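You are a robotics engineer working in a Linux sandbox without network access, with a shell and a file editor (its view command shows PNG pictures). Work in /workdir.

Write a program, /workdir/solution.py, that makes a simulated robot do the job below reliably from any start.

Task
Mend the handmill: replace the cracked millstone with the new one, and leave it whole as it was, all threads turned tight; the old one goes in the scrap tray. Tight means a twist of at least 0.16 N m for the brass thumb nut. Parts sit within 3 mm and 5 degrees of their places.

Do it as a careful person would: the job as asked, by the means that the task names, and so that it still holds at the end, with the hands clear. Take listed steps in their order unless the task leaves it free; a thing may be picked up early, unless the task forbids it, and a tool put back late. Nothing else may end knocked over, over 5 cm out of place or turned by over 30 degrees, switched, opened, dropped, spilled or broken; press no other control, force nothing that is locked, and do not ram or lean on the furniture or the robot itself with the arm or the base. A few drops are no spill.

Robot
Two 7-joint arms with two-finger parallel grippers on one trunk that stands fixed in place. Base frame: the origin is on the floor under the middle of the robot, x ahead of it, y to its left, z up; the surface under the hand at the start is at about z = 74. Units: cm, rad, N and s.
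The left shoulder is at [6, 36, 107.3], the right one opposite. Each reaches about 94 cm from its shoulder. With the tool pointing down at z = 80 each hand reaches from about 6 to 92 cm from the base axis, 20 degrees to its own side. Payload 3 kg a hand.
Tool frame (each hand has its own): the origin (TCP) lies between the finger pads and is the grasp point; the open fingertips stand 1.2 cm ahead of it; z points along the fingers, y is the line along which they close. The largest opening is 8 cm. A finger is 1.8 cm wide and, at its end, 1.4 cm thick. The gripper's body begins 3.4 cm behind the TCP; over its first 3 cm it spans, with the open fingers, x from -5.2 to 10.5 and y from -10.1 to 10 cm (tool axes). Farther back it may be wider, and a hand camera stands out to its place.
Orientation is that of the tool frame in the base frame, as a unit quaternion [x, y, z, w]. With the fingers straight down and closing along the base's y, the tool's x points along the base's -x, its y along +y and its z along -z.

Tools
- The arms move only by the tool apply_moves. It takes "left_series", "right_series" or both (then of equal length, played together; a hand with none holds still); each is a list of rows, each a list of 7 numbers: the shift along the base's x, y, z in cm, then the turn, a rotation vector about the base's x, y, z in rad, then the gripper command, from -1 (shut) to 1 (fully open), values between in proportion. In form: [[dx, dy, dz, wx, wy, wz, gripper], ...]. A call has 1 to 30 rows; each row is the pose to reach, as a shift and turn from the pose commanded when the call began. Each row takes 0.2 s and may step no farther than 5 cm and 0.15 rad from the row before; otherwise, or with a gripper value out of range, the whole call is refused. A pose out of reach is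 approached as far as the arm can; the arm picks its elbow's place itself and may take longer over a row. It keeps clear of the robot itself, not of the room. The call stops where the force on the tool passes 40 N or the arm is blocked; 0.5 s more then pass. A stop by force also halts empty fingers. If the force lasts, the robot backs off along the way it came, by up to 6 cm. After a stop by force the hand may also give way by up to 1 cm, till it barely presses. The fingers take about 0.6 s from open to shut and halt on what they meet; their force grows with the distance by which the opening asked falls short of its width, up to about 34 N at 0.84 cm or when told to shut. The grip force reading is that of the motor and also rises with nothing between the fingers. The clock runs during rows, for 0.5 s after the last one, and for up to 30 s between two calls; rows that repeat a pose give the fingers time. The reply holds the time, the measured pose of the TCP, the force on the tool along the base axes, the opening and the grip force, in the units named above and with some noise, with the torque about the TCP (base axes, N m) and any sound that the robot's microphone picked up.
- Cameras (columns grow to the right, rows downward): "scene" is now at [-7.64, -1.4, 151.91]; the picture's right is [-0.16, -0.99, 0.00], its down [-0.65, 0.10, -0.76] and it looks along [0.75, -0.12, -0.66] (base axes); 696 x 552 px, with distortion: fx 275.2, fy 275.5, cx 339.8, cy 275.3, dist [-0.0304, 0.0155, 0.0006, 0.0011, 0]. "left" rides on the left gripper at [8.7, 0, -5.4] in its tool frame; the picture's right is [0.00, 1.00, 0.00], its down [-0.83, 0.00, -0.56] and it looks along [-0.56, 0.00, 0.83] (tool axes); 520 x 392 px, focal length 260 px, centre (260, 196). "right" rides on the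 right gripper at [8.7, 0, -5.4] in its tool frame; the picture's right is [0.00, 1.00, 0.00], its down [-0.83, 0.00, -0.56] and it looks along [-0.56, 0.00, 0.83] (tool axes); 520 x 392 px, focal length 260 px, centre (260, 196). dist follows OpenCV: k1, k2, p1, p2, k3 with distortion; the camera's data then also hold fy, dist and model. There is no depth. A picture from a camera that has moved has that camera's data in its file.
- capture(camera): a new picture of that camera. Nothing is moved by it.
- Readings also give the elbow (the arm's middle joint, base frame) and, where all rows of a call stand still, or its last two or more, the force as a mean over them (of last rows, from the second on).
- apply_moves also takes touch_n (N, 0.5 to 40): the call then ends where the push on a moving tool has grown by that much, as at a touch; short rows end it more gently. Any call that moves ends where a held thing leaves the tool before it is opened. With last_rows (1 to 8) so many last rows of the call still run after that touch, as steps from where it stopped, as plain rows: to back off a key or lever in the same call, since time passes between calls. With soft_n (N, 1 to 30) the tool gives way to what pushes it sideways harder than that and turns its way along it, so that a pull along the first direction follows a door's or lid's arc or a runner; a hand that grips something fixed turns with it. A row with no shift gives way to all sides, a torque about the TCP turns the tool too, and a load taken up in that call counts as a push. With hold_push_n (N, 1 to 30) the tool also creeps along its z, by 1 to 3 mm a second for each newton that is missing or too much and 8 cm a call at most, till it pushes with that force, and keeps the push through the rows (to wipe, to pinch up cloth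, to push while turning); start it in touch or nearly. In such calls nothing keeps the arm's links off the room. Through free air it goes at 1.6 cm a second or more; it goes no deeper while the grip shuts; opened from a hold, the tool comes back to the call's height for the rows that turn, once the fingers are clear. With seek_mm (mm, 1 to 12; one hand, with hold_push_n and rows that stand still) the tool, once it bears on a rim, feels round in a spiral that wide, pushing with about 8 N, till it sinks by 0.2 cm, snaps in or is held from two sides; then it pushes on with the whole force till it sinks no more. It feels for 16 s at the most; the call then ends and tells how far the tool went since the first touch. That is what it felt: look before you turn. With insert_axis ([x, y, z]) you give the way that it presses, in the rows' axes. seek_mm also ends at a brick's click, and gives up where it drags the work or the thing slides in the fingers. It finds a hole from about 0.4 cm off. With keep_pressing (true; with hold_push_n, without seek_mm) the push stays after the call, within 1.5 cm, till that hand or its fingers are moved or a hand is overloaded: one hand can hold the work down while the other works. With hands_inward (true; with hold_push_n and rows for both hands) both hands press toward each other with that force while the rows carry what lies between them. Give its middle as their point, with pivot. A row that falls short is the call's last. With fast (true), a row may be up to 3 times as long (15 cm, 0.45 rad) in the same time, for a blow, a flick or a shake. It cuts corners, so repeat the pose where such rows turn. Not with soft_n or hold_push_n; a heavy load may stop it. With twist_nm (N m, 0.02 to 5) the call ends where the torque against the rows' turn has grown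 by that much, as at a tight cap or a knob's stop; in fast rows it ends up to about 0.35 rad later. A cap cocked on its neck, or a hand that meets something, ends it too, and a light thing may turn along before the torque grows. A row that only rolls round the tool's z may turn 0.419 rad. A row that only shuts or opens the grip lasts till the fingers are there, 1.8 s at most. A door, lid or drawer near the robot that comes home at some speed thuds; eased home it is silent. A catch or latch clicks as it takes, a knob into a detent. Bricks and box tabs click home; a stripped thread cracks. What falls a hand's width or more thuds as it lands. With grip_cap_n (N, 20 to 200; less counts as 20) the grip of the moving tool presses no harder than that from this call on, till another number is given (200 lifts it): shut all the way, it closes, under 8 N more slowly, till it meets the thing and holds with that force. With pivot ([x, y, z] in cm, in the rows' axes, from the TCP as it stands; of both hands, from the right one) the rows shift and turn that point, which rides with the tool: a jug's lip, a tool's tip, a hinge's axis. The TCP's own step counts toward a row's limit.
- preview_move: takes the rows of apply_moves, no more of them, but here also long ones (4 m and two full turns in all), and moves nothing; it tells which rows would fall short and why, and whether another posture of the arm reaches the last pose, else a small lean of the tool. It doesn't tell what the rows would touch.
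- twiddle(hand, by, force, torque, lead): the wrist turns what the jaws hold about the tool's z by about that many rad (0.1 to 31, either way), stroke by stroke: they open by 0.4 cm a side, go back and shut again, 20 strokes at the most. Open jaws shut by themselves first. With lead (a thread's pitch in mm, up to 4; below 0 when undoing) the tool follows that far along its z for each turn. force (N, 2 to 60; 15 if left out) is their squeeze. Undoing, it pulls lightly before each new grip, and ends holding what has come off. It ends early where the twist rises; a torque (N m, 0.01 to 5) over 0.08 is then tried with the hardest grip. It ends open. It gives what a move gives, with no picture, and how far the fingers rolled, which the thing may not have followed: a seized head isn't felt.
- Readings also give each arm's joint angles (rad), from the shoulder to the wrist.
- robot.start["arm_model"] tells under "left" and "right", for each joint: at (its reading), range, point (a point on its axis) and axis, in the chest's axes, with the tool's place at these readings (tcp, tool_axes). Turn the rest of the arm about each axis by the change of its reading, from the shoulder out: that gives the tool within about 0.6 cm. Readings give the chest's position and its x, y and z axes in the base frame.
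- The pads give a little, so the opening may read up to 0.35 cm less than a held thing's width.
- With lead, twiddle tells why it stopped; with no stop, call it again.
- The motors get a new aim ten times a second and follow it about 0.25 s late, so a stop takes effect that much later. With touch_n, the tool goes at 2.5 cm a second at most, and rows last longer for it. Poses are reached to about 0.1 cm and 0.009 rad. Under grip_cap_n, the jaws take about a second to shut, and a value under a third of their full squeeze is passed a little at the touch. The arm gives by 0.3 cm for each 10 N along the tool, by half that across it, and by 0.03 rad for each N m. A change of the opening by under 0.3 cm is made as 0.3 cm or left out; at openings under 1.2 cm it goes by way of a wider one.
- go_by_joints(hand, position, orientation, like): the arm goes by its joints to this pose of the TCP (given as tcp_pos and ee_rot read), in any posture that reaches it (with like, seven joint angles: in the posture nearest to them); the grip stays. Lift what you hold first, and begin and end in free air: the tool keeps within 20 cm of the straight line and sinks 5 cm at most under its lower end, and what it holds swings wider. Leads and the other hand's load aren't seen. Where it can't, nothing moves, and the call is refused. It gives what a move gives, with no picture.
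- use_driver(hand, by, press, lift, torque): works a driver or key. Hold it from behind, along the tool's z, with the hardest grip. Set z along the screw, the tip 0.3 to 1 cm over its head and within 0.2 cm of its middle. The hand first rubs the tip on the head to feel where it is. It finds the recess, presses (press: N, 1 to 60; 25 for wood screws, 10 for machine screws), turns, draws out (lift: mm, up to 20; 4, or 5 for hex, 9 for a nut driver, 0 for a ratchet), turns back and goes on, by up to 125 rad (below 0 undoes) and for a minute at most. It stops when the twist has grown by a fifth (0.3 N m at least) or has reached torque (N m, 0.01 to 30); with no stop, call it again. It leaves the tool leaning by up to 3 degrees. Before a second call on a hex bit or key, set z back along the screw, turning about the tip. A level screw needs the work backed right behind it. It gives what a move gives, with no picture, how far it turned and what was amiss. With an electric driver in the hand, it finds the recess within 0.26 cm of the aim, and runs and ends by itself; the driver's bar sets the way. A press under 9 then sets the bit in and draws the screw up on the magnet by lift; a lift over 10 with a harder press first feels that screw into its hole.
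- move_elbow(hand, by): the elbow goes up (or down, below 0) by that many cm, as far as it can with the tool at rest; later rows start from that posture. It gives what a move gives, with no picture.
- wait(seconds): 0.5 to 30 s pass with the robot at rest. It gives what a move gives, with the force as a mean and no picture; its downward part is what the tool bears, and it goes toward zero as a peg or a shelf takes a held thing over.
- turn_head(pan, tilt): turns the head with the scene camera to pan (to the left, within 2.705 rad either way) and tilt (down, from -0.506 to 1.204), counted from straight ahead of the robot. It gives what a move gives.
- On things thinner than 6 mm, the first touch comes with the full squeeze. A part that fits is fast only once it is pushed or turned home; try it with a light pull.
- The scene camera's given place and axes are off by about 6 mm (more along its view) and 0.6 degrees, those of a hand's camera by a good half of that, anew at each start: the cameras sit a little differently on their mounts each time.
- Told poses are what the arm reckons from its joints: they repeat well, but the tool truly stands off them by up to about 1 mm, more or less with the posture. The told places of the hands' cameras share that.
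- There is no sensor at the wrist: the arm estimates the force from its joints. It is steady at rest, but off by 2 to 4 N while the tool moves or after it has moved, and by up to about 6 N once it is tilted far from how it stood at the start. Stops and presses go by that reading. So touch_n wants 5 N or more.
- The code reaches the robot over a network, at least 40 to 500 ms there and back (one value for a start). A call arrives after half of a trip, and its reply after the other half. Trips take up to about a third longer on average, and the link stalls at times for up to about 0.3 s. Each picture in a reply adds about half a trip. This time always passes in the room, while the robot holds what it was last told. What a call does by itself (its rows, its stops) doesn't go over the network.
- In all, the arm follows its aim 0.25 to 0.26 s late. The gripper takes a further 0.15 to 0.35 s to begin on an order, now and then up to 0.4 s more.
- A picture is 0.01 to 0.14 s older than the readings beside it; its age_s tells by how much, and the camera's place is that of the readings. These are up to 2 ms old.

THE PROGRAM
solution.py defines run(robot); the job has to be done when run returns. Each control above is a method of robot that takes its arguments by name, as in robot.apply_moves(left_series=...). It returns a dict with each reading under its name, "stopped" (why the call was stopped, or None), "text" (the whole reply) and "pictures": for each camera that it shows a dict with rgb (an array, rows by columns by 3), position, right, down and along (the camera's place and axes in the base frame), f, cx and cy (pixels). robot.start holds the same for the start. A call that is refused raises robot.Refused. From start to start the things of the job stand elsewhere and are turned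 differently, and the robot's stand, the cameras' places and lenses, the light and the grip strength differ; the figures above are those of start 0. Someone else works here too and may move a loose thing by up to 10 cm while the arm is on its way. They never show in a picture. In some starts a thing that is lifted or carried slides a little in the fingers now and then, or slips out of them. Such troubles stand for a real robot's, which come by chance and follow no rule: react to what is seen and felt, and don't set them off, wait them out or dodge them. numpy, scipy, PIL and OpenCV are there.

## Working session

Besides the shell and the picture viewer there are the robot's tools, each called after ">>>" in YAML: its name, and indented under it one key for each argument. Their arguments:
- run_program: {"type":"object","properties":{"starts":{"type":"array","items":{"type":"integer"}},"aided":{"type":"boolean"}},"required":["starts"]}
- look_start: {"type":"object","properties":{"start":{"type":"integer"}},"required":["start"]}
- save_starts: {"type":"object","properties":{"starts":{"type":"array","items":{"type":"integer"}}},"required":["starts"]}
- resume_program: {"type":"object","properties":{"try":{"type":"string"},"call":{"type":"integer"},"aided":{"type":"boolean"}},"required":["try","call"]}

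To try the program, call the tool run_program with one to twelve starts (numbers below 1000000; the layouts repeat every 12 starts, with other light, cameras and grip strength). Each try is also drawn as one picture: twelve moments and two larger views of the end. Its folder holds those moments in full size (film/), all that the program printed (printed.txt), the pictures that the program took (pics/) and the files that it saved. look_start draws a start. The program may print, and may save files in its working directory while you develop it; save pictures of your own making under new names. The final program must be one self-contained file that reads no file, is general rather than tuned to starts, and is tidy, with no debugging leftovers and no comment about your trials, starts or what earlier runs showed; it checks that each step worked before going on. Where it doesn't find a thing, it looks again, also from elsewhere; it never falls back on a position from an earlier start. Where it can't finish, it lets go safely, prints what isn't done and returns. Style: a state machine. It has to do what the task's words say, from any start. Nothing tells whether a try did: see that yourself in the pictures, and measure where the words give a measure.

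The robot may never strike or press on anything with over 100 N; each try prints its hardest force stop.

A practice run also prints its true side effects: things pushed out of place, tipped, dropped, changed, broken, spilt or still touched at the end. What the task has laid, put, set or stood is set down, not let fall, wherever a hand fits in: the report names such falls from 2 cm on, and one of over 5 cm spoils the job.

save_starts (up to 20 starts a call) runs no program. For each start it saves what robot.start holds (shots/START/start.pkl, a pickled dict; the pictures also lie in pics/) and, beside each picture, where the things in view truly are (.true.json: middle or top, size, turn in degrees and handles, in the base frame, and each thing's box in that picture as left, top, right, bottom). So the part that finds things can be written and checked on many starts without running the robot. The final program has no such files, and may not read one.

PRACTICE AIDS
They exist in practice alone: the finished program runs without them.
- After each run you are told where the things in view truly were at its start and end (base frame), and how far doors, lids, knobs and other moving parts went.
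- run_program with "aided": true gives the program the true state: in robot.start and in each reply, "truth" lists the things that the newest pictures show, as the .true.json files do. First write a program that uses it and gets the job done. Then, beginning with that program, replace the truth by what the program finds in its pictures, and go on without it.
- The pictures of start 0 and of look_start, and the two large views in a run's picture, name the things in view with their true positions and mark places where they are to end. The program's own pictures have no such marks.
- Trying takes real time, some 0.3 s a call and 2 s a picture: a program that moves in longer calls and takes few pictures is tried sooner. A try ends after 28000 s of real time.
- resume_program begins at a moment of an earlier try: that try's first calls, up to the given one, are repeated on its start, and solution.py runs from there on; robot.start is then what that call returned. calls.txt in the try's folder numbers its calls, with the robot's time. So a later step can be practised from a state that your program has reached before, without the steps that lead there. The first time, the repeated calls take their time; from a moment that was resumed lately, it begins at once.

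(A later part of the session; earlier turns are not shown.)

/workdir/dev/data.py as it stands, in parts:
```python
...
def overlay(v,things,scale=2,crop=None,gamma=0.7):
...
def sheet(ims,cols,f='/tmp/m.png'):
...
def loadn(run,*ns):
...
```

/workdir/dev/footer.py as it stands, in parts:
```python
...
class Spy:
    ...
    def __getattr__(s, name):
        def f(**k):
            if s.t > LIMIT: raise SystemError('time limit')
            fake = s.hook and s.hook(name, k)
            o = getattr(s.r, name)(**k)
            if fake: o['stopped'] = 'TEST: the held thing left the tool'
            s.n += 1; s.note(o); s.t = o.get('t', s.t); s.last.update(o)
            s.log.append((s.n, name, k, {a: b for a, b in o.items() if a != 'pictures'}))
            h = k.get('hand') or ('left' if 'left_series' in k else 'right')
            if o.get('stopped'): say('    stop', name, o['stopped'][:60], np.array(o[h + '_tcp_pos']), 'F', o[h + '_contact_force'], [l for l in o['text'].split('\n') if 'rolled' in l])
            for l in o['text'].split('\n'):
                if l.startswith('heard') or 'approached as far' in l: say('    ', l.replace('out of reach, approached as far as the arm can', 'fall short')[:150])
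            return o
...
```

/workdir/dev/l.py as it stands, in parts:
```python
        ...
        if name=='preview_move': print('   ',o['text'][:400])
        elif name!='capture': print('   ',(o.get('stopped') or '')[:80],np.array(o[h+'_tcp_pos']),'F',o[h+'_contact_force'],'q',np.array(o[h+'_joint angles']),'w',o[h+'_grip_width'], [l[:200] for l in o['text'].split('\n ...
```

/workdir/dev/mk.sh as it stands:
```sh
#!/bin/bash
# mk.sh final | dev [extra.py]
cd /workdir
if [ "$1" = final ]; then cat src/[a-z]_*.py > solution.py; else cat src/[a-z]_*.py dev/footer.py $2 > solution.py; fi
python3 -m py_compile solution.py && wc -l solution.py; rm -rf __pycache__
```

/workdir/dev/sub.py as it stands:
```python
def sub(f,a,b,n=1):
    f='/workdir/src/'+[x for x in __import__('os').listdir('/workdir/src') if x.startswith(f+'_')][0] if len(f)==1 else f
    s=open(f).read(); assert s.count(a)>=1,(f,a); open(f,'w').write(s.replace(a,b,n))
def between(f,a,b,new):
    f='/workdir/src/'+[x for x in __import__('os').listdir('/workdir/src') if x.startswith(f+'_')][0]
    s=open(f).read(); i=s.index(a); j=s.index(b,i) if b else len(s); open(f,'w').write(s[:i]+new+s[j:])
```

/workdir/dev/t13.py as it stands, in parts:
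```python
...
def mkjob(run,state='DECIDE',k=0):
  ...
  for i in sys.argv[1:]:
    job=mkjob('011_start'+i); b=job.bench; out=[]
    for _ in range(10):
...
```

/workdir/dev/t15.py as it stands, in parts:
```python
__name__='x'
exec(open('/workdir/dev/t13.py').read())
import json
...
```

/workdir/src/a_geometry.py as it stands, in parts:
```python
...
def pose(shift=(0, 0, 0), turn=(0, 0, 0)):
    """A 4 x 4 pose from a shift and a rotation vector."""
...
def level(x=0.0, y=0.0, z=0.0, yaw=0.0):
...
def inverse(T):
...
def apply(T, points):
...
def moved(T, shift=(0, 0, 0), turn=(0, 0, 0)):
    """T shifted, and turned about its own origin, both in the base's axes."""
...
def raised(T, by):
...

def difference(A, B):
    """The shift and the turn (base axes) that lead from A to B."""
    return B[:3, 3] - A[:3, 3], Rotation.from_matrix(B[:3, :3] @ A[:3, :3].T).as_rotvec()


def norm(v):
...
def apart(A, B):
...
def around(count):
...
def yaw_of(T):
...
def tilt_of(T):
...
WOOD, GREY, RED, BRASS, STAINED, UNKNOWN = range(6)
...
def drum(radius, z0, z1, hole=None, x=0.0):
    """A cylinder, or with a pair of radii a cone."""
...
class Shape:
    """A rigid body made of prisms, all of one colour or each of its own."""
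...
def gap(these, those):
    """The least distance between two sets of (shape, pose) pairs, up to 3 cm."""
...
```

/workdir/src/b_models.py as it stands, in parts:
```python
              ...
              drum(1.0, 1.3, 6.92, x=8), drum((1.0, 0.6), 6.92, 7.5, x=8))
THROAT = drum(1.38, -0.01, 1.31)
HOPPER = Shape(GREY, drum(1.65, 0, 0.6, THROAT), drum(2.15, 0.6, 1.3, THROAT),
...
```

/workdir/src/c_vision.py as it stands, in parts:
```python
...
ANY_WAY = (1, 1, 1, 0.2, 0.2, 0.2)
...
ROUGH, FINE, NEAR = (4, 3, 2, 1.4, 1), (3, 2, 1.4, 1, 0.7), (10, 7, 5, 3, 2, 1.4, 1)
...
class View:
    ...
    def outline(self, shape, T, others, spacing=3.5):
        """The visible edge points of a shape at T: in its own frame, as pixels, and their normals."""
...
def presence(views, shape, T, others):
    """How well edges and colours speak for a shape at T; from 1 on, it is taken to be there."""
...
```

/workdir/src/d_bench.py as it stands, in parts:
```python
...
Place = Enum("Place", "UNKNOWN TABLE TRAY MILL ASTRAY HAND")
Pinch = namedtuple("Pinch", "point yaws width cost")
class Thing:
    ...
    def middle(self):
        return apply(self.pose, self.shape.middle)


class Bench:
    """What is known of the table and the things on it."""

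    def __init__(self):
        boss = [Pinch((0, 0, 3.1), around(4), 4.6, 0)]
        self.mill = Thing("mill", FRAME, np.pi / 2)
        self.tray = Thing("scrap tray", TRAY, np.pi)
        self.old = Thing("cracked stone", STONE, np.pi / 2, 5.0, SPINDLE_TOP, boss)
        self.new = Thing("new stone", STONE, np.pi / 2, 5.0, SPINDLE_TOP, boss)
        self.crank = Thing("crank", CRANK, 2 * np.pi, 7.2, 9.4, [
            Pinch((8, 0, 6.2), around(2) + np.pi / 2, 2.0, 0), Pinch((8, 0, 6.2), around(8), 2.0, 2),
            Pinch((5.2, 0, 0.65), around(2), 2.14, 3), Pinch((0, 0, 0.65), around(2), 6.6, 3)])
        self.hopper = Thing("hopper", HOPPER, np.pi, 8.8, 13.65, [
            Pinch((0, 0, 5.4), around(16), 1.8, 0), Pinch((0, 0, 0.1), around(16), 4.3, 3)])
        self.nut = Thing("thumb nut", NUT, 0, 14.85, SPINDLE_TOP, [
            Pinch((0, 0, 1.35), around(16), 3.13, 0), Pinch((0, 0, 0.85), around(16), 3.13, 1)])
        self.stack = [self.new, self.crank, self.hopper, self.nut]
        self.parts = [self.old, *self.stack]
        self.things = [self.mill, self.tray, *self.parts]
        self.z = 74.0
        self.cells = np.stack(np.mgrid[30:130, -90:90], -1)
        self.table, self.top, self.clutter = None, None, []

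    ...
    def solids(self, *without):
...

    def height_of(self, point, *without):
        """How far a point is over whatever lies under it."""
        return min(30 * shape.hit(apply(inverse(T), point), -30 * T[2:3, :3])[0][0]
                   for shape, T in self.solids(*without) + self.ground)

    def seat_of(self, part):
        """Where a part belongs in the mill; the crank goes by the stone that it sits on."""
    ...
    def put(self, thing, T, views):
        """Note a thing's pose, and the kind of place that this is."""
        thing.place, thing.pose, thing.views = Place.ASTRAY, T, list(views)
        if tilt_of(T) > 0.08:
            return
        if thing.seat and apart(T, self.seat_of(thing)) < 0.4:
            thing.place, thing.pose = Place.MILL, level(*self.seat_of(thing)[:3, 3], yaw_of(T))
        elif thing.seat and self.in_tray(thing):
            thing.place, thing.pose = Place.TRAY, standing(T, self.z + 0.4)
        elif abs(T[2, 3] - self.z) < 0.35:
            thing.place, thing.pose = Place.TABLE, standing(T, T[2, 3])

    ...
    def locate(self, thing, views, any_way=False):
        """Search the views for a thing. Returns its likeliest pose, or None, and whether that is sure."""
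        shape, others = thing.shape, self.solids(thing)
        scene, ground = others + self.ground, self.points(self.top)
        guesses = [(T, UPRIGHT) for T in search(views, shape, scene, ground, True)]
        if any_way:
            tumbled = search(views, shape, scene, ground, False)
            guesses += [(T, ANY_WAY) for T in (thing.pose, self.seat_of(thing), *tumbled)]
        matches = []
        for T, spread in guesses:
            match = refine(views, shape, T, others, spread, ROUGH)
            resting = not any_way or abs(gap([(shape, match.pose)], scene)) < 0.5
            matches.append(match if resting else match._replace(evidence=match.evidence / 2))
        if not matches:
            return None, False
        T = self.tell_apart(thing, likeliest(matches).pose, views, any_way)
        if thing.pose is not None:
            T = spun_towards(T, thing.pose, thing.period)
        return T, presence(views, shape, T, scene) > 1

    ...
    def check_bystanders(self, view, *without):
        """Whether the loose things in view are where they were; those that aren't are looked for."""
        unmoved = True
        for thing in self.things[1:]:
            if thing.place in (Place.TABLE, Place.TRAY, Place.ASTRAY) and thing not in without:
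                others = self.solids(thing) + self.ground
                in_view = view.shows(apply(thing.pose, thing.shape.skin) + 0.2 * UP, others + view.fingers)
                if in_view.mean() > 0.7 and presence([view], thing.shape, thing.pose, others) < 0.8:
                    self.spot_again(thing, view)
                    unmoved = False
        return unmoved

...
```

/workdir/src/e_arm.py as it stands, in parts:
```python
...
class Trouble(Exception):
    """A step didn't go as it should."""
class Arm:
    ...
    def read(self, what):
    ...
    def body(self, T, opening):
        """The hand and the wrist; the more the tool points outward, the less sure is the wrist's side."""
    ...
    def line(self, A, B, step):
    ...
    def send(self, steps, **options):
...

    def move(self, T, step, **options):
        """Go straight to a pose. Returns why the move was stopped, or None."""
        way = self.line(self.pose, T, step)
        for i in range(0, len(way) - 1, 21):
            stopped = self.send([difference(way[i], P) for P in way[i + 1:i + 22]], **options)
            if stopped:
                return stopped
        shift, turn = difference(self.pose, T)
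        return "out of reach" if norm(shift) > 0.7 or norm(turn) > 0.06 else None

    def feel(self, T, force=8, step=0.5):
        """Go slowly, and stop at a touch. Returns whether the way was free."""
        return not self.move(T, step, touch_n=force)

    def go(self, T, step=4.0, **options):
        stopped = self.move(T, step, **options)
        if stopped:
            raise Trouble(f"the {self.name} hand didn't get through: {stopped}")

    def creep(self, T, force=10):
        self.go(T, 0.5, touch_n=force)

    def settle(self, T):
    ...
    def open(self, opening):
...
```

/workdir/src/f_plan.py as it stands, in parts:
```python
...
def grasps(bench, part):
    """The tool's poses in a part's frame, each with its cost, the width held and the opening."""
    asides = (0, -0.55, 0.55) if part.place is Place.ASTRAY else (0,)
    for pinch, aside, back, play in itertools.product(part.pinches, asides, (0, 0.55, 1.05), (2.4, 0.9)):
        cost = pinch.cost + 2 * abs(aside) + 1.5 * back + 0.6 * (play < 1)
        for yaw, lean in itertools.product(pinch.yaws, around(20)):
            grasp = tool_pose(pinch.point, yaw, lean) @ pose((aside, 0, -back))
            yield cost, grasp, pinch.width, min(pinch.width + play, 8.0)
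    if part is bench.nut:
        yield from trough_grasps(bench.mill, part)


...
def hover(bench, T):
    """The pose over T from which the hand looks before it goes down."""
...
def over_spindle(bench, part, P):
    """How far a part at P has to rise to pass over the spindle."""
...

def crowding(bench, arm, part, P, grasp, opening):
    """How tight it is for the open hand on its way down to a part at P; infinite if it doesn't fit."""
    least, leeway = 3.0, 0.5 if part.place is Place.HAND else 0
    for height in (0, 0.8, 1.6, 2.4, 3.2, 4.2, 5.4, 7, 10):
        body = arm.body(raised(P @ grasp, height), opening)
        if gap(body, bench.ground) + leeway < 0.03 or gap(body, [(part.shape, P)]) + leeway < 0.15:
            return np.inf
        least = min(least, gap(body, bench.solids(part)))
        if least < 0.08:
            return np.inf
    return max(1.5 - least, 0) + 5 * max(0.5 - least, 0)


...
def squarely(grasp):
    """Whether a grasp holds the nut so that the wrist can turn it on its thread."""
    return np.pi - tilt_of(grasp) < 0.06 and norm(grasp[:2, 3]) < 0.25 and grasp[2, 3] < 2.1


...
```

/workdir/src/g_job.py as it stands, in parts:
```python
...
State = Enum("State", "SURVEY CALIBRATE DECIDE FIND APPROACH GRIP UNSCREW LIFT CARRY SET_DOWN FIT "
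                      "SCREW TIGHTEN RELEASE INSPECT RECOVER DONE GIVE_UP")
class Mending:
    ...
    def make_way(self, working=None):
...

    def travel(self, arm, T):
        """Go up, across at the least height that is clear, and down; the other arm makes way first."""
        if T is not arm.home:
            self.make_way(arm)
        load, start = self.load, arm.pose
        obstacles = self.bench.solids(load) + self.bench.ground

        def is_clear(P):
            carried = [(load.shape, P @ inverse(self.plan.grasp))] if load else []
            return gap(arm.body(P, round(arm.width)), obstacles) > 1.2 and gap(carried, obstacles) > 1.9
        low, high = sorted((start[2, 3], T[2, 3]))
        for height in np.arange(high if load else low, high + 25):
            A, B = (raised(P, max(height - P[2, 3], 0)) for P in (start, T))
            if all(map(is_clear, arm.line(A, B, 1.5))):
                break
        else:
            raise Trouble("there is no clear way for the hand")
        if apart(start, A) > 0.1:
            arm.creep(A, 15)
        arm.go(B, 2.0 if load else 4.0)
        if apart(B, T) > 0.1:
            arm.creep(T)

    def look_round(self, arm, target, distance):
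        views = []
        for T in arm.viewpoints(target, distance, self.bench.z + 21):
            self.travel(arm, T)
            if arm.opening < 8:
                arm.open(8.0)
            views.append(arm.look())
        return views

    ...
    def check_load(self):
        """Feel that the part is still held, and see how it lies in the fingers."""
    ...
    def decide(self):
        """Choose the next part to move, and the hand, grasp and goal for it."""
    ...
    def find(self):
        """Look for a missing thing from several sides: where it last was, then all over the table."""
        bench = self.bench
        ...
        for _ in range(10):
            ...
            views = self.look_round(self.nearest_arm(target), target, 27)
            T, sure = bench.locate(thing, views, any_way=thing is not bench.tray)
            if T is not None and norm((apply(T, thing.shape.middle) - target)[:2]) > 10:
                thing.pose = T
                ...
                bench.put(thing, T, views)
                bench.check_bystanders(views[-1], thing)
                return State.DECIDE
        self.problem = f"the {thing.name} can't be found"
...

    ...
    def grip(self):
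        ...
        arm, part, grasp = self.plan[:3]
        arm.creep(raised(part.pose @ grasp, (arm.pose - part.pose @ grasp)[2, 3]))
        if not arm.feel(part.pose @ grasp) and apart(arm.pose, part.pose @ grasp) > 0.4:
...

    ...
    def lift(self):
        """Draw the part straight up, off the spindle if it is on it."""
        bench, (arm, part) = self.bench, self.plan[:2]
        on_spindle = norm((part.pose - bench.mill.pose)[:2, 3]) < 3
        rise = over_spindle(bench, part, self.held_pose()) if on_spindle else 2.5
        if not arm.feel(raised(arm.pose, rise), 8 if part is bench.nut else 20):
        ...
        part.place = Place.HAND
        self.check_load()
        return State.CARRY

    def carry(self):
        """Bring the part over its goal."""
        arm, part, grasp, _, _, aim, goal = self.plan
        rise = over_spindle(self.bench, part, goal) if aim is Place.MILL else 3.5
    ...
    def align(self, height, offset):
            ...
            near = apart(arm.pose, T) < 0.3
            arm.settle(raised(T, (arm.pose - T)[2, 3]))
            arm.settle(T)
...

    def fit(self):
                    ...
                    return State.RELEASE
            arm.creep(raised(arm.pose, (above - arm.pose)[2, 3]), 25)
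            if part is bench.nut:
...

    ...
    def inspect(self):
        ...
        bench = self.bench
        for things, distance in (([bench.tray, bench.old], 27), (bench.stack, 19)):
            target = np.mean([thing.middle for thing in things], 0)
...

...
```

View /workdir/runs/017_start208/film.png

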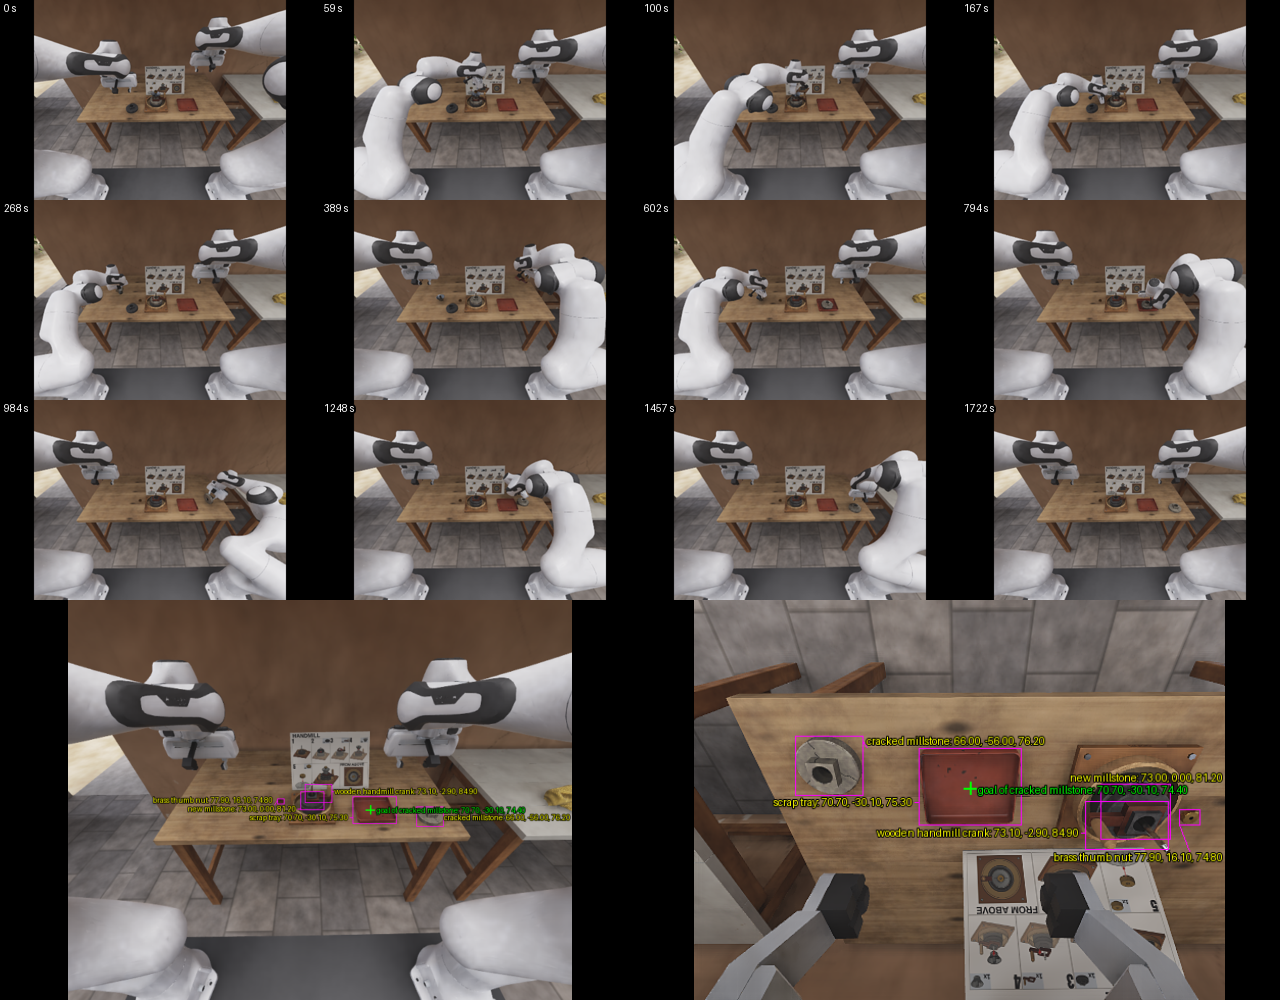

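```bash
cd /workdir; cp -r src /tmp/src_017; cat > /tmp/e.py <<'E'
exec(open('dev/sub.py').read())
sub('d','Pinch((0, 0, 5.4), around(16), 1.8, 0)','Pinch((0, 0, 4.9), around(16), 1.8, 0)')
sub('f','1.5 * back + 0.6','2.5 * back + 0.6')
sub('f',' and grasp[2, 3] < 2.1','')
between('e','    def move(self','    def feel(','''    def move(self, poses, step, **options):
        """Go straight from pose to pose. Returns why the move was stopped, or None."""
        way = [self.pose]
        for T in poses:
            way += self.line(way[-1], T, step)[1:]
        for i in range(0, len(way) - 1, 21):
            stopped = self.send([difference(way[i], P) for P in way[i + 1:i + 22]], **options)
            if stopped:
                return stopped
        shift, turn = difference(self.pose, way[-1])
        return "out of reach" if norm(shift) > 0.7 or norm(turn) > 0.06 else None

''')
sub('e','return not self.move(T, step, touch_n=force)','return not self.move([T], step, touch_n=force)')
sub('e','''    def go(self, T, step=4.0, **options):
        stopped = self.move(T, step, **options)''','''    def go(self, *poses, step=4.0, **options):
        stopped = self.move(poses, step, **options)''')
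sub('e','self.go(T, 0.5, touch_n=force)','self.go(T, step=0.5, touch_n=force)')
between('g','    def travel(','    def look_round(','''    def travel(self, arm, T):
        """Go over whatever is in the way to a pose, and gently down to it; the other arm makes way first."""
        if T is not arm.home:
            self.make_way(arm)
        way = route(self.bench, arm, T, self.plan if self.load else None)
        arm.go(*way, step=2.5 if self.load else 4.0)
        if apart(way[-1], T) > 0.1:
            arm.creep(T)

''')
sub('f','''def crowding(''','''def route(bench, arm, T, held):
    """Poses along the straight way to T, each raised till it is clear; held is the plan of a carried part.

    A part is carried low, but over the tops of all loose things nearby, since those may have been moved.
    """
    obstacles = bench.solids(held and held.part) + bench.ground
    if held:
        obstacles += [(bench.table, level(z=bench.z + 1.3))]
        obstacles += [(Shape(UNKNOWN, drum(thing.shape.radius + 9, -8, thing.top + 0.8 - bench.z)),
                       level(*thing.middle[:2], bench.z)) for thing in bench.loose()]

    def is_clear(P):
        carried = [(held.part.shape, P @ inverse(held.grasp))] if held else []
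        return gap(carried, obstacles) > 1.9 and gap(arm.body(P, round(arm.width)), obstacles) > 1.2

    def climb(poses):
        height = poses[0][2, 3]
        for P in poses:
            height = height if held else max(height, P[2, 3])
            while not is_clear(at_height(P, height)):
                height += 1
            yield height
    way = arm.line(arm.pose, T, 2.0 if held else 3.0)
    heights = ndimage.maximum_filter(np.minimum([*climb(way)], [*climb(way[::-1])][::-1]), 5 if held else 1)
    if heights.max() > bench.z + 45:
        raise Trouble("there is no clear way for the hand")
    way = list(map(at_height, way, heights))
    return way if apart(arm.pose, way[0]) > 0.1 else way[1:]


def crowding(''')
sub('a','''def difference(''','''def at_height(T, z):
    return raised(T, z - T[2, 3])


def difference(''')
sub('d','''        return apply(self.pose, self.shape.middle)
''','''        return apply(self.pose, self.shape.middle)

    @property
    def top(self):
        return apply(self.pose, self.shape.skin)[:, 2].max()
''')
sub('d','''    def height_of(''','''    def loose(self):
        return [thing for thing in self.things[1:] if thing.place in (Place.TABLE, Place.TRAY, Place.ASTRAY)]

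    def height_of(''')
sub('d','''        for thing in self.things[1:]:
            if thing.place in (Place.TABLE, Place.TRAY, Place.ASTRAY) and thing not in without:
''','''        for thing in self.loose():
            if thing not in without:
''')
sub('g','arm.creep(raised(part.pose @ grasp, (arm.pose - part.pose @ grasp)[2, 3]))','arm.creep(at_height(part.pose @ grasp, arm.pose[2, 3]))')
sub('g','arm.settle(raised(T, (arm.pose - T)[2, 3]))','arm.settle(at_height(T, arm.pose[2, 3]))')
sub('g','arm.creep(raised(arm.pose, (above - arm.pose)[2, 3]), 25)','arm.creep(at_height(arm.pose, above[2, 3]), 25)')
# re-grip
sub('g','''        """Draw the part straight up, off the spindle if it is on it."""
        bench, (arm, part) = self.bench, self.plan[:2]
        on_spindle = norm((part.pose - bench.mill.pose)[:2, 3]) < 3
''','''        """Draw the part straight up, off the spindle if it is on it. One that slides isn't taken to the mill."""
        bench, (arm, part, grasp) = self.bench, self.plan[:3]
        origin = part.pose
        on_spindle = norm((origin - bench.mill.pose)[:2, 3]) < 3
''')
sub('g','''        self.check_load()
        return State.CARRY
''','''        self.check_load()
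        if self.plan.aim is Place.MILL and apart(grasp, self.plan.grasp) > 0.6:
            self.plan = self.plan._replace(aim=Place.TABLE, goal=origin)
            return State.SET_DOWN
        return State.CARRY
''')
# stone's turn
sub('g','(bench.stack, 19))','(bench.stack[1:], 19))')
sub('d','''            thing.place, thing.pose = Place.MILL, level(*self.seat_of(thing)[:3, 3], yaw_of(T))
''','''            thing.place, thing.pose = Place.MILL, level(*self.seat_of(thing)[:3, 3], yaw_of(T))
            if thing is self.crank and self.new.place is Place.MILL:  # the two turn as one
                self.new.pose = level(*self.new.pose[:3, 3], yaw_of(T))
''')
# false finds
sub('d','''            resting = not any_way or abs(gap([(shape, match.pose)], scene)) < 0.5
            matches.append(match if resting else match._replace(evidence=match.evidence / 2))
''','''            play = gap([(shape, match.pose)], scene) if any_way else 0
            if play > -0.9:
                matches.append(match if abs(play) < 0.5 else match._replace(evidence=match.evidence / 2))
''')
sub('g','''            T, sure = bench.locate(thing, views, any_way=thing is not bench.tray)
''','''            bench.check_bystanders(views[-1])
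            T, sure = bench.locate(thing, views, any_way=thing is not bench.tray)
''')
sub('g','''                bench.check_bystanders(views[-1], thing)
''','')
E
python3 /tmp/e.py; cat > /tmp/t.py <<'E'
exec(open('/workdir/dev/data.py').read())
for run,n,th in (('017_start208',354,'hopper'),('017_start208',373,'hopper'),('017_start208',493,'hopper'),('017_start208',162,'crank'),('013_start9',335,'crank'),('013_start9',342,'hopper')):
    fs=[int(f.split('/')[-1][:3]) for f in sorted(glob.glob(f'/workdir/runs/{run}/*_find.pkl'))]
    b,vs=loadn(run,*[k for k in fs if k<=n][-3:]); t=getattr(b,th); ok=b.check_bystanders(vs[-1]); T,s=b.locate(t,vs,True)
    print(run,n,ok,s,T is not None and (apply(T,t.shape.middle),'%.0f'%np.degrees(tilt_of(T)),round(gap([(t.shape,T)],b.solids(t)+b.ground),2),round(presence(vs,t.shape,T,b.solids(t)+b.ground),2)))
E
python3 /tmp/t.py & python3 dev/t13.py 0 5 7 | cut -c1-330; wait
```

```text
0 INSPECT thumb>TA l(70,14) l0 1s/2 hoppe>TA r(74,-50) l0 4s/1 crank>TA r(81,-44) l0 2s/1 crack>TR r(73,-29) l36 1s/1 new s>MI l(72,-5) l36 0s/1 crank>MI r(73,-13) l0 0s/1 hoppe>MI r(73,-5) l0 1s/1 thumb>MI l(73,-5) l0 0s/1
5 INSPECT thumb>TA r(76,-26) l0 2s/1 hoppe>TA r(74,-60) l0 5s/1 crank>TA r(68,5) l0 3s/1 crack>TR r(73,-40) l36 1s/1 new s>MI l(72,-10) l36 1s/1 crank>MI r(73,-18) l0 0s/1 hoppe>MI r(73,-10) l0 1s/1 thumb>MI r(73,-10) l0 0s/2
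7 INSPECT thumb>TA l(80,38) l0 1s/1 hoppe>TA l(78,52) l0 5s/1 crank>TA r(79,-40) l18 2s/1 crack>TR r(73,-24) l36 1s/1 new s>MI l(77,5) l36 1s/1 crank>MI r(78,-3) l0 1s/1 hoppe>MI l(78,5) l0 1s/1 thumb>MI l(78,5) l0 0s/1
017_start208 354 True True (array([73.51,  0.17, 85.22]), '1', np.float64(-0.53), np.float64(1.41))
017_start208 373 True False (array([73.35, -0.86, 85.62]), '6', np.float64(-0.44), np.float64(0.71))
017_start208 493 True False (array([73.13, -0.04, 85.83]), '0', np.float64(-0.36), np.float64(0.0))
017_start208 162 True True (array([74.02, -2.79, 79.81]), '155', np.float64(-0.75), np.float64(1.54))
013_start9 335 False True (array([ 78.02, -25.54,  77.54]), '93', np.float64(-0.19), np.float64(1.59))
013_start9 342 True True (array([ 72.68, -14.88,  77.  ]), '63', np.float64(-0.11), np.float64(1.3))
```

```bash
cd /workdir; cat > /tmp/t.py <<'E'
exec(open('/workdir/dev/data.py').read())
_r=refine
def refine(views,shape,T,others,spread,blurs=FINE,axes=None):
    m=_r(views,shape,T,others,spread,blurs,axes)
    if blurs is ROUGH: print('   ',apply(m.pose,shape.middle),'%.0f sup %.2f ev %.0f gap %.2f'%(np.degrees(tilt_of(m.pose)),m.support,m.evidence,gap([(shape,m.pose)],others+b.ground)),[len(v.outline(shape,m.pose,others)[0]) for v in views])
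    return m
for run,n,th in (('017_start208',354,'hopper'),('017_start208',162,'crank')):
    fs=[int(f.split('/')[-1][:3]) for f in sorted(glob.glob(f'/workdir/runs/{run}/*_find.pkl'))]
    b,vs=loadn(run,*[k for k in fs if k<=n][-3:]); t=getattr(b,th); print(run,n); T,s=b.locate(t,vs,True)
sheet([overlay(v,[(t.shape,T)],1) for v in vs],3)
E
python3 /tmp/t.py
```

```text
017_start208 354
    [90.66  9.44 77.08] 0 sup 0.12 ev -36 gap -4.57 [91, 72, 103]
    [98.24  9.59 77.08] 0 sup 0.14 ev -12 gap -4.57 [12, 8, 89]
    [95.46  9.57 77.08] 0 sup 0.15 ev -17 gap -4.57 [50, 17, 98]
    [78.62 32.5  95.24] 2 sup 0.09 ev -200 gap 3.00 [330, 368, 551]
    [73.51  0.17 85.22] 1 sup 0.46 ev 12 gap -0.50 [0, 56, 0]
    [91.45 13.16 80.23] 85 sup 0.14 ev -28 gap 0.03 [74, 64, 121]
    [93.43 11.13 79.39] 107 sup 0.24 ev -1 gap -2.29 [46, 61, 88]
    [88.3  13.55 84.6 ] 65 sup 0.24 ev -3 gap -0.87 [159, 99, 145]
    [90.7  13.42 81.41] 108 sup 0.22 ev -9 gap 0.04 [110, 110, 90]
    [87.69 16.83 83.67] 108 sup 0.17 ev -32 gap 2.93 [103, 170, 134]
    [87.78 13.23 82.47] 54 sup 0.12 ev -56 gap -0.47 [105, 178, 167]
017_start208 162
    [72.61  0.45 77.83] 0 sup 0.10 ev -5 gap -1.70 [12, 10, 10]
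    [73.73  1.07 77.83] 0 sup 0.13 ev -9 gap -0.97 [36, 12, 35]
    [76.18 -3.94 77.83] 0 sup 0.10 ev -31 gap -0.75 [60, 78, 59]
    [73.24 -2.54 84.84] 12 sup 0.15 ev -105 gap -0.65 [341, 347, 315]
    [73.49 -2.56 84.57] 13 sup 0.15 ev -98 gap -0.70 [312, 328, 320]
    [74.03 -2.79 79.81] 155 sup 0.56 ev 249 gap -0.74 [274, 281, 261]
    [74.03 -2.8  79.81] 155 sup 0.55 ev 248 gap -0.75 [274, 280, 261]
    [75.17 -4.8  84.19] 35 sup 0.29 ev 41 gap -0.80 [350, 382, 332]
    [74.03 -2.78 79.81] 155 sup 0.55 ev 247 gap -0.75 [274, 281, 260]
    [75.2  -1.72 79.94] 145 sup 0.32 ev 55 gap -0.78 [250, 252, 246]
```

View /tmp/m.png

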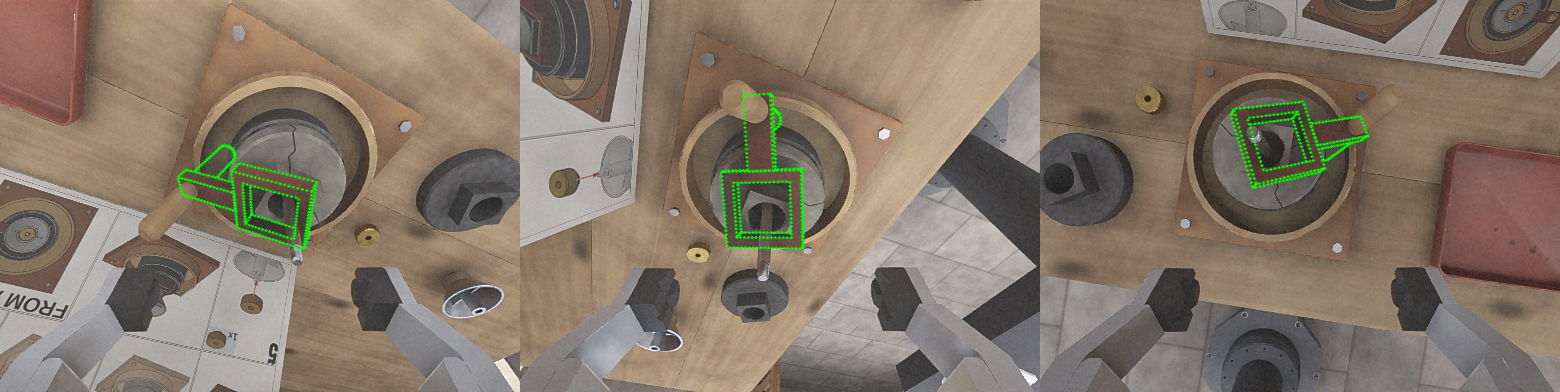

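```bash
cd /workdir; cat > /tmp/e.py <<'E'
exec(open('dev/sub.py').read())
sub('d','if play > -0.9:','if play > -0.7:')
sub('d','''            guesses += [(T, ANY_WAY) for T in (thing.pose''','''            tumbled += [T @ CRANK_OVER for T in tumbled if thing is self.crank]
            guesses += [(T, ANY_WAY) for T in (thing.pose''')
sub('b','THROAT = ','CRANK_OVER = pose((0, 0, 1.3), (np.pi, 0, 0))\nTHROAT = ')
E
python3 /tmp/e.py; cat > dev/t16.py <<'E'
__name__='x'
exec(open('/workdir/dev/t13.py').read())
def setpose(a,T,w): a.readings[a.name+'_tcp_pos']=T[:3,3]; a.readings[a.name+'_ee_rot']=Rotation.from_matrix(T[:3,:3]).as_quat(); a.readings[a.name+'_grip_width']=w
def rt(tag,a,T,held):
    t0=time.process_time(); w=route(b,a,T,held); print(tag,'%.0f'%(a.pose[2,3]-74),'|',' '.join('%.0f'%(P[2,3]-74) for P in w),'| %.0f  %.2fs'%(T[2,3]-74,time.process_time()-t0))
for i in sys.argv[1:]:
    job=mkjob('011_start'+i); b=job.bench
    for _ in range(10):
        st=job.decide(); p=job.plan
        if st is not State.APPROACH: break
        a,part=p.arm,p.part; setpose(a,a.home,8)
        if _<3: rt('  go',a,hover(b,part.pose@p.grasp),None)
        setpose(a,raised(part.pose@p.grasp,over_spindle(b,part,part.pose) if part.place is Place.MILL else 2.5),p.width); part.place=Place.HAND
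        rt('%s g%.1f op%.1f'%(part.name,p.grasp[2,3],p.opening),a,raised(p.goal@p.grasp,over_spindle(b,part,p.goal) if p.aim is Place.MILL else 3.5),p)
        b.put(part,p.goal,[]); job.tight=True
E
python3 dev/t16.py 4
```

```text
  go 39 | 38 37 36 34 33 32 31 29 28 27 26 25 23 22 | 22  0.02s
thumb nut g1.4 op5.5 19 | 25 26 26 26 26 26 26 26 26 9 9 9 | 5  0.11s
  go 39 | 38 37 35 34 33 31 30 29 27 26 25 24 22 21 20 | 20  0.02s
hopper g4.9 op2.7 23 | 25 25 26 26 26 26 26 12 12 12 12 12 12 12 12 12 12 12 12 | 8  0.13s
  go 39 | 38 38 37 36 35 34 33 32 31 31 30 29 28 27 26 25 25 24 23 22 21 20 19 | 19  0.03s
crank g6.2 op4.4 24 | 24 24 24 24 24 24 24 18 18 16 13 13 | 10  0.07s
cracked stone g3.9 op7.0 22 | 22 22 22 22 22 22 22 20 15 15 15 15 15 15 15 15 15 15 | 8  0.13s
new stone g3.9 op7.0 6 | 13 14 14 14 14 14 14 14 14 14 14 14 18 21 21 22 22 22 22 22 22 22 22 22 | 22  0.12s
crank g6.2 op4.4 9 | 15 15 16 18 18 24 24 24 24 24 24 24 24 | 24  0.08s
hopper g4.9 op2.7 7 | 9 9 9 9 9 9 9 9 9 9 9 11 11 14 16 20 23 23 23 23 23 | 23  0.11s
thumb nut g1.4 op5.5 4 | 7 8 26 26 26 26 26 26 26 26 26 25 19 | 19  0.10s
```

```bash
cd /workdir; cat > /tmp/t.py <<'E'
import sys; sys.argv=sys.argv[:1]
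exec(open('/workdir/dev/t16.py').read())
job=mkjob('011_start4'); b=job.bench; job.decide(); p=job.plan; a=p.arm; part=p.part
A=raised(part.pose@p.grasp,over_spindle(b,part,part.pose)); part.place=Place.HAND
print(p.goal[:3,3],[(c.low,c.high) for c,_ in b.clutter])
for P in a.line(A,at_height(p.goal@p.grasp,A[2,3]),4):
    print(P[:3,3],np.array([gap([(part.shape,P@inverse(p.grasp))],[o]) for o in b.solids(part)]),np.array([gap(a.body(P,3),[o]) for o in b.solids(part)]))
print([(t.name,t.place.name,t.top) for t in b.loose()])
E
python3 /tmp/t.py
```

```text
[78.   16.   73.93] [(array([ 86., -31.,   0.]), array([125.,  10.,  28.]))]
[72.96 -0.   93.49] [3.  2.3 3.  3.  3.  3.  3. ] [1.96 2.46 3.   3.   3.   3.   3.  ]
[73.97  3.2  93.49] [3.   2.34 3.   3.   3.   3.   3.  ] [1.2  2.46 3.   3.   3.   3.   3.  ]
[74.98  6.4  93.49] [3. 3. 3. 3. 3. 3. 3.] [0.45 3.   3.   3.   3.   3.   3.  ]
[75.99  9.6  93.49] [3. 3. 3. 3. 3. 3. 3.] [0.79 3.   3.   3.   3.   3.   3.  ]
[76.99 12.8  93.49] [3. 3. 3. 3. 3. 3. 3.] [2.65 3.   3.   3.   3.   3.   3.  ]
[78.   16.   93.49] [3. 3. 3. 3. 3. 3. 3.] [3. 3. 3. 3. 3. 3. 3.]
[('scrap tray', 'TABLE', np.float64(76.56)), ('new stone', 'TABLE', np.float64(78.41))]
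```

```bash
cd /workdir; cat > /tmp/e.py <<'E'
exec(open('dev/sub.py').read())
between('f','''    way = arm.line(arm.pose, T, 2.0 if held else 3.0)''','def crowding(','''
    def bowed(by):
        line = arm.line(arm.pose, T, 2.0 if held else 3.0)
        line = [moved(P, (-by * np.sin(a), 0, 0)) for P, a in zip(line, np.linspace(0, np.pi, len(line)))]
        heights = np.minimum([*climb(line)], [*climb(line[::-1])][::-1])
        return list(map(at_height, line, ndimage.maximum_filter(heights, 5 if held else 1)))
    way = min(bowed(0), bowed(4), key=lambda poses: max(P[2, 3] for P in poses))
    if any(P[2, 3] > bench.z + 45 for P in way):
        raise Trouble("there is no clear way for the hand")
    return way if apart(arm.pose, way[0]) > 0.1 else way[1:]


''')
sub('f','Poses along the straight way to T, each','Poses on the way to T, straight or bowed, each')
sub('f','each raised till it is clear; held is the plan of a carried part.\n\n    A part is carried low, but over the tops of all loose things nearby, since those may have been moved.','each raised till it is clear.\n\n    held is the plan of a carried part. That goes low, but over the tops of all loose things\n    nearby, since those may have been moved.')
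E
python3 /tmp/e.py; (python3 dev/t16.py 4 | grep -v " go " & python3 dev/t16.py 7 | grep -v " go "; wait)
```

```text
thumb nut g1.4 op5.5 19 | 19 19 19 19 18 17 17 17 11 11 9 9 | 5  0.20s
hopper g4.9 op2.7 23 | 23 23 23 23 20 16 14 12 12 12 12 12 12 12 12 12 12 12 12 | 8  0.23s
crank g6.2 op4.4 24 | 24 24 24 24 24 24 24 18 18 16 13 13 | 10  0.14s
cracked stone g3.9 op7.0 22 | 22 22 22 22 22 22 22 20 15 15 15 15 15 15 15 15 15 15 | 8  0.24s
new stone g3.9 op7.0 6 | 13 14 14 14 14 14 14 14 14 14 14 14 18 21 21 22 22 22 22 22 22 22 22 22 | 22  0.24s
crank g6.2 op4.4 9 | 15 15 16 18 18 24 24 24 24 24 24 24 24 | 24  0.16s
hopper g4.9 op2.7 7 | 9 9 9 9 9 9 9 9 9 9 9 11 11 14 16 20 23 23 23 23 23 | 23  0.21s
thumb nut g1.4 op5.5 4 | 7 8 11 11 17 17 18 18 19 19 19 19 19 | 19  0.19s
thumb nut g1.4 op5.5 19 | 19 19 19 19 17 17 12 11 9 9 9 9 9 9 9 9 9 9 9 | 5  0.23s
hopper g4.9 op2.7 23 | 23 23 23 23 19 15 13 12 12 12 12 12 12 12 12 12 12 12 12 12 12 12 9 9 9 | 8  0.25s
crank g6.2 op4.4 24 | 24 24 24 24 24 18 16 16 13 13 13 13 13 13 13 13 13 13 13 13 | 10  0.20s
cracked stone g3.9 op7.0 22 | 22 22 22 22 22 22 22 20 15 15 15 15 15 15 15 15 15 15 | 8  0.21s
new stone g3.9 op7.0 6 | 8 8 10 10 11 14 14 22 22 22 22 22 22 22 22 | 22  0.18s
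crank g6.2 op4.4 9 | 15 15 15 15 15 15 15 15 15 15 15 15 15 16 16 18 24 24 24 24 24 24 | 24  0.23s
hopper g4.9 op2.7 7 | 9 9 9 9 9 9 9 9 9 9 9 9 9 9 9 9 11 11 14 15 19 23 23 23 23 23 | 23  0.23s
thumb nut g1.4 op5.5 4 | 5 5 5 5 5 5 5 5 5 7 8 11 16 17 17 19 19 19 19 19 | 19  0.20s
```

```bash
cd /workdir; echo "SEED, MOST, P0, NEARMILL, P = 2, 2, 0.25, 0.4, {'thumb nut': 0.4}" > /tmp/cfg.py; cat dev/drops.py >> /tmp/cfg.py; dev/mk.sh dev /tmp/cfg.py
```

```text
1645 solution.py
```

>>> run_program:
  starts: [12,13,14,15,16,17,19,21,22]
  aided: true

```text
start 12: the program ran to its end; ended at 690 s after 337 calls; force stops 0; side effects: none; picture: runs/018_start12/film.png
truly, at the start (base frame, cm): new millstone middle [83.9, 13.8, 76.2], turned 167.0 degrees; wooden handmill crank middle [73.0, -8.0, 84.9], turned -90.0 degrees; tin handmill hopper middle [73.0, -5.0, 85.8], turned -90.0 degrees; brass thumb nut middle [73.0, -5.0, 89.7], turned -90.0 degrees; cracked millstone middle [73.0, -5.0, 81.2], turned -90.0 degrees; scrap top [73.4, -29.3, 74.4], turned -84.0 degrees
truly, at the end (base frame, cm): new millstone middle [73.0, -5.0, 81.2], turned 180.0 degrees; wooden handmill crank middle [73.0, -7.9, 84.9], turned -90.0 degrees; tin handmill hopper middle [73.1, -5.0, 85.8], turned -91.0 degrees; brass thumb nut middle [73.0, -5.0, 89.7], turned -58.0 degrees; cracked millstone middle [73.6, -29.2, 76.6], turned -61.0 degrees; scrap top [73.4, -29.3, 74.4], turned -84.0 degrees; scrap tray middle [73.4, -29.3, 75.3], turned -84.0 degrees
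The mill is whole and tight with the new stone in it; the cracked one is in the scrap tray.

start 13: the program ran to its end; ended at 552 s after 309 calls; force stops 0; side effects: none; picture: runs/018_start13/film.png
truly, at the start (base frame, cm): new millstone middle [75.7, 37.1, 76.2], turned 8.0 degrees; wooden handmill crank middle [73.0, 7.0, 84.9], turned -90.0 degrees; tin handmill hopper middle [73.0, 10.0, 85.8], turned -90.0 degrees; brass thumb nut middle [73.0, 10.0, 89.7], turned -90.0 degrees; cracked millstone middle [73.0, 10.0, 81.2], turned -90.0 degrees; scrap top [81.2, -20.4, 74.4], turned -95.0 degrees
truly, at the end (base frame, cm): new millstone middle [73.0, 10.0, 81.2], turned -90.0 degrees; wooden handmill crank middle [73.0, 7.1, 84.9], turned -90.0 degrees; tin handmill hopper middle [73.1, 10.0, 85.8], turned -88.0 degrees; brass thumb nut middle [91.0, 31.8, 75.6], turned 142.0 degrees; cracked millstone middle [81.3, -20.3, 76.6], turned -117.0 degrees; scrap top [81.2, -20.4, 74.4], turned -95.0 degrees
Not finished, because no hand can get at the thumb nut: the thumb nut isn't in the mill; the nut hasn't been tightened.

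start 14: the program ran to its end; ended at 1045 s after 458 calls; force stops 0; side effects: none; picture: runs/018_start14/film.png
truly, at the start (base frame, cm): new millstone middle [65.1, 21.5, 76.2], turned 154.0 degrees; wooden handmill crank middle [73.0, -3.0, 84.9], turned -90.0 degrees; tin handmill hopper middle [73.0, 0.0, 85.8], turned -90.0 degrees; brass thumb nut middle [73.0, 0.0, 89.7], turned -90.0 degrees; cracked millstone middle [73.0, 0.0, 81.2], turned -90.0 degrees; scrap top [76.7, -25.0, 74.4], turned -117.0 degrees; scrap tray middle [76.7, -25.0, 75.3], turned -117.0 degrees
truly, at the end (base frame, cm): new millstone middle [73.0, 0.0, 81.2], turned 90.0 degrees; wooden handmill crank middle [72.9, -3.0, 84.9], turned -90.0 degrees; tin handmill hopper middle [73.0, 0.0, 85.8], turned -90.0 degrees; brass thumb nut middle [73.0, 0.0, 89.7], turned -59.0 degrees; cracked millstone middle [76.8, -24.5, 76.6], turned -117.0 degrees; scrap top [76.7, -25.0, 74.4], turned -117.0 degrees
The mill is whole and tight with the new stone in it; the cracked one is in the scrap tray.

start 15: the program ran to its end; ended at 671 s after 350 calls; force stops 0; side effects: none; picture: runs/018_start15/film.png
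truly, at the start (base frame, cm): new millstone middle [73.1, 25.9, 76.2], turned -154.0 degrees; wooden handmill crank middle [73.0, -3.0, 84.9], turned -90.0 degrees; tin handmill hopper middle [73.0, 0.0, 85.8], turned -90.0 degrees; brass thumb nut middle [73.0, 0.0, 89.7], turned -90.0 degrees; cracked millstone middle [73.0, 0.0, 81.2], turned -90.0 degrees; scrap top [78.0, -21.7, 74.4], turned -87.0 degrees
truly, at the end (base frame, cm): new millstone middle [73.0, -0.1, 81.2], turned -180.0 degrees; wooden handmill crank middle [73.0, -3.0, 84.9], turned -90.0 degrees; tin handmill hopper middle [73.0, -0.1, 85.8], turned 91.0 degrees; brass thumb nut middle [73.0, 0.0, 89.7], turned -63.0 degrees; cracked millstone middle [78.2, -21.2, 76.6], turned -110.0 degrees; scrap top [78.0, -21.7, 74.4], turned -87.0 degrees
The mill is whole and tight with the new stone in it; the cracked one is in the scrap tray.

start 16: the program ran to its end; ended at 1032 s after 348 calls; force stops 0; side effects: none; picture: runs/018_start16/film.png
truly, at the start (base frame, cm): new millstone middle [67.0, 22.8, 76.2], turned -60.0 degrees; wooden handmill crank middle [73.0, -3.0, 84.9], turned -90.0 degrees; tin handmill hopper middle [73.0, 0.0, 85.8], turned -90.0 degrees; brass thumb nut middle [73.0, 0.0, 89.7], turned -90.0 degrees; cracked millstone middle [73.0, 0.0, 81.2], turned -90.0 degrees; scrap top [70.7, -30.0, 74.4], turned -89.0 degrees; scrap tray middle [70.7, -30.0, 75.3], turned -89.0 degrees
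truly, at the end (base frame, cm): new millstone middle [72.9, 0.0, 81.2], turned -180.0 degrees; wooden handmill crank middle [73.0, -3.0, 84.9], turned -89.0 degrees; tin handmill hopper middle [73.0, 0.0, 85.8], turned -89.0 degrees; brass thumb nut middle [73.0, 0.0, 89.7], turned -59.0 degrees; cracked millstone middle [70.5, -29.8, 76.6], turned -112.0 degrees; scrap top [70.7, -30.0, 74.4], turned -89.0 degrees; scrap tray middle [70.7, -30.0, 75.3], turned -89.0 degrees
The mill is whole and tight with the new stone in it; the cracked one is in the scrap tray.

start 17: the program ran to its end; ended at 688 s after 359 calls; force stops 0; side effects: none; picture: runs/018_start17/film.png
truly, at the start (base frame, cm): new millstone middle [78.3, 10.0, 76.2], turned 59.0 degrees; wooden handmill crank middle [73.0, -13.0, 84.9], turned -90.0 degrees; tin handmill hopper middle [73.0, -10.0, 85.8], turned -90.0 degrees; brass thumb nut middle [73.0, -10.0, 89.7], turned -90.0 degrees; cracked millstone middle [73.0, -10.0, 81.2], turned -90.0 degrees; scrap top [73.8, -40.4, 74.4], turned -94.0 degrees
truly, at the end (base frame, cm): new millstone middle [73.0, -10.0, 81.2], turned -90.0 degrees; wooden handmill crank middle [73.1, -13.0, 84.9], turned -90.0 degrees; tin handmill hopper middle [72.9, -10.0, 85.8], turned -91.0 degrees; brass thumb nut middle [73.0, -10.0, 89.7], turned -79.0 degrees; cracked millstone middle [74.1, -41.0, 76.6], turned -116.0 degrees; scrap top [73.8, -40.4, 74.4], turned -94.0 degrees
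The mill is whole and tight with the new stone in it; the cracked one is in the scrap tray.

start 19: the program ran to its end; ended at 833 s after 381 calls; force stops 0; side effects: none; picture: runs/018_start19/film.png
truly, at the start (base frame, cm): new millstone middle [71.6, 25.9, 76.2], turned -49.0 degrees; wooden handmill crank middle [78.0, 2.0, 84.9], turned -90.0 degrees; tin handmill hopper middle [78.0, 5.0, 85.8], turned -90.0 degrees; brass thumb nut middle [78.0, 5.0, 89.7], turned -90.0 degrees; cracked millstone middle [78.0, 5.0, 81.2], turned -90.0 degrees; scrap top [73.5, -24.5, 74.4], turned -64.0 degrees; scrap tray middle [73.5, -24.5, 75.3], turned -64.0 degrees
truly, at the end (base frame, cm): new millstone middle [78.0, 4.9, 81.2], turned -90.0 degrees; wooden handmill crank middle [78.0, 2.0, 84.9], turned -90.0 degrees; tin handmill hopper middle [78.0, 5.0, 85.8], turned -89.0 degrees; brass thumb nut middle [78.0, 5.0, 89.7], turned -62.0 degrees; cracked millstone middle [73.2, -24.1, 76.6], turned -109.0 degrees; scrap top [73.5, -24.5, 74.4], turned -64.0 degrees; scrap tray middle [73.5, -24.5, 75.3], turned -64.0 degrees
The mill is whole and tight with the new stone in it; the cracked one is in the scrap tray.

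start 21: the program ran to its end; ended at 592 s after 292 calls; force stops 0; side effects: none; picture: runs/018_start21/film.png
truly, at the start (base frame, cm): new millstone middle [67.0, 29.8, 76.2], turned -54.0 degrees; wooden handmill crank middle [73.0, -3.0, 84.9], turned -90.0 degrees; tin handmill hopper middle [73.0, 0.0, 85.8], turned -90.0 degrees; brass thumb nut middle [73.0, 0.0, 89.7], turned -90.0 degrees; cracked millstone middle [73.0, 0.0, 81.2], turned -90.0 degrees; scrap top [82.2, -28.6, 74.4], turned -59.0 degrees
truly, at the end (base frame, cm): new millstone middle [73.0, -0.1, 81.2], turned -180.0 degrees; wooden handmill crank middle [73.0, -3.0, 84.9], turned -90.0 degrees; tin handmill hopper middle [73.0, 0.0, 85.8], turned -90.0 degrees; brass thumb nut middle [73.0, 0.0, 89.7], turned -76.0 degrees; cracked millstone middle [81.3, -28.8, 76.6], turned -128.0 degrees; scrap top [82.2, -28.6, 74.4], turned -59.0 degrees
The mill is whole and tight with the new stone in it; the cracked one is in the scrap tray.

start 22: the program ran to its end; ended at 945 s after 487 calls; force stops 0; side effects: none; picture: runs/018_start22/film.png
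truly, at the start (base frame, cm): new millstone middle [66.0, 25.4, 76.2], turned 84.0 degrees; wooden handmill crank middle [73.0, -3.0, 84.9], turned -90.0 degrees; tin handmill hopper middle [73.0, 0.0, 85.8], turned -90.0 degrees; brass thumb nut middle [73.0, 0.0, 89.7], turned -90.0 degrees; cracked millstone middle [73.0, 0.0, 81.2], turned -90.0 degrees; scrap top [72.1, -27.0, 74.4], turned -61.0 degrees
truly, at the end (base frame, cm): new millstone middle [66.0, 25.4, 76.2], turned 84.0 degrees; wooden handmill crank middle [83.9, -41.9, 77.7], turned 180.0 degrees; tin handmill hopper middle [78.1, 18.0, 77.0], turned -180.0 degrees; brass thumb nut middle [74.5, 7.5, 77.2], turned -10.0 degrees; cracked millstone middle [80.0, 38.1, 76.2], turned 0.0 degrees; scrap top [72.1, -27.0, 74.4], turned -61.0 degrees; scrap tray middle [72.1, -27.0, 75.3], turned -61.0 degrees
Not finished, because moving the hopper again and again doesn't help: the new stone isn't in the mill; the crank isn't in the mill; the hopper isn't in the mill; the thumb nut isn't in the mill; the cracked stone isn't in the tray; the nut hasn't been tightened.
```

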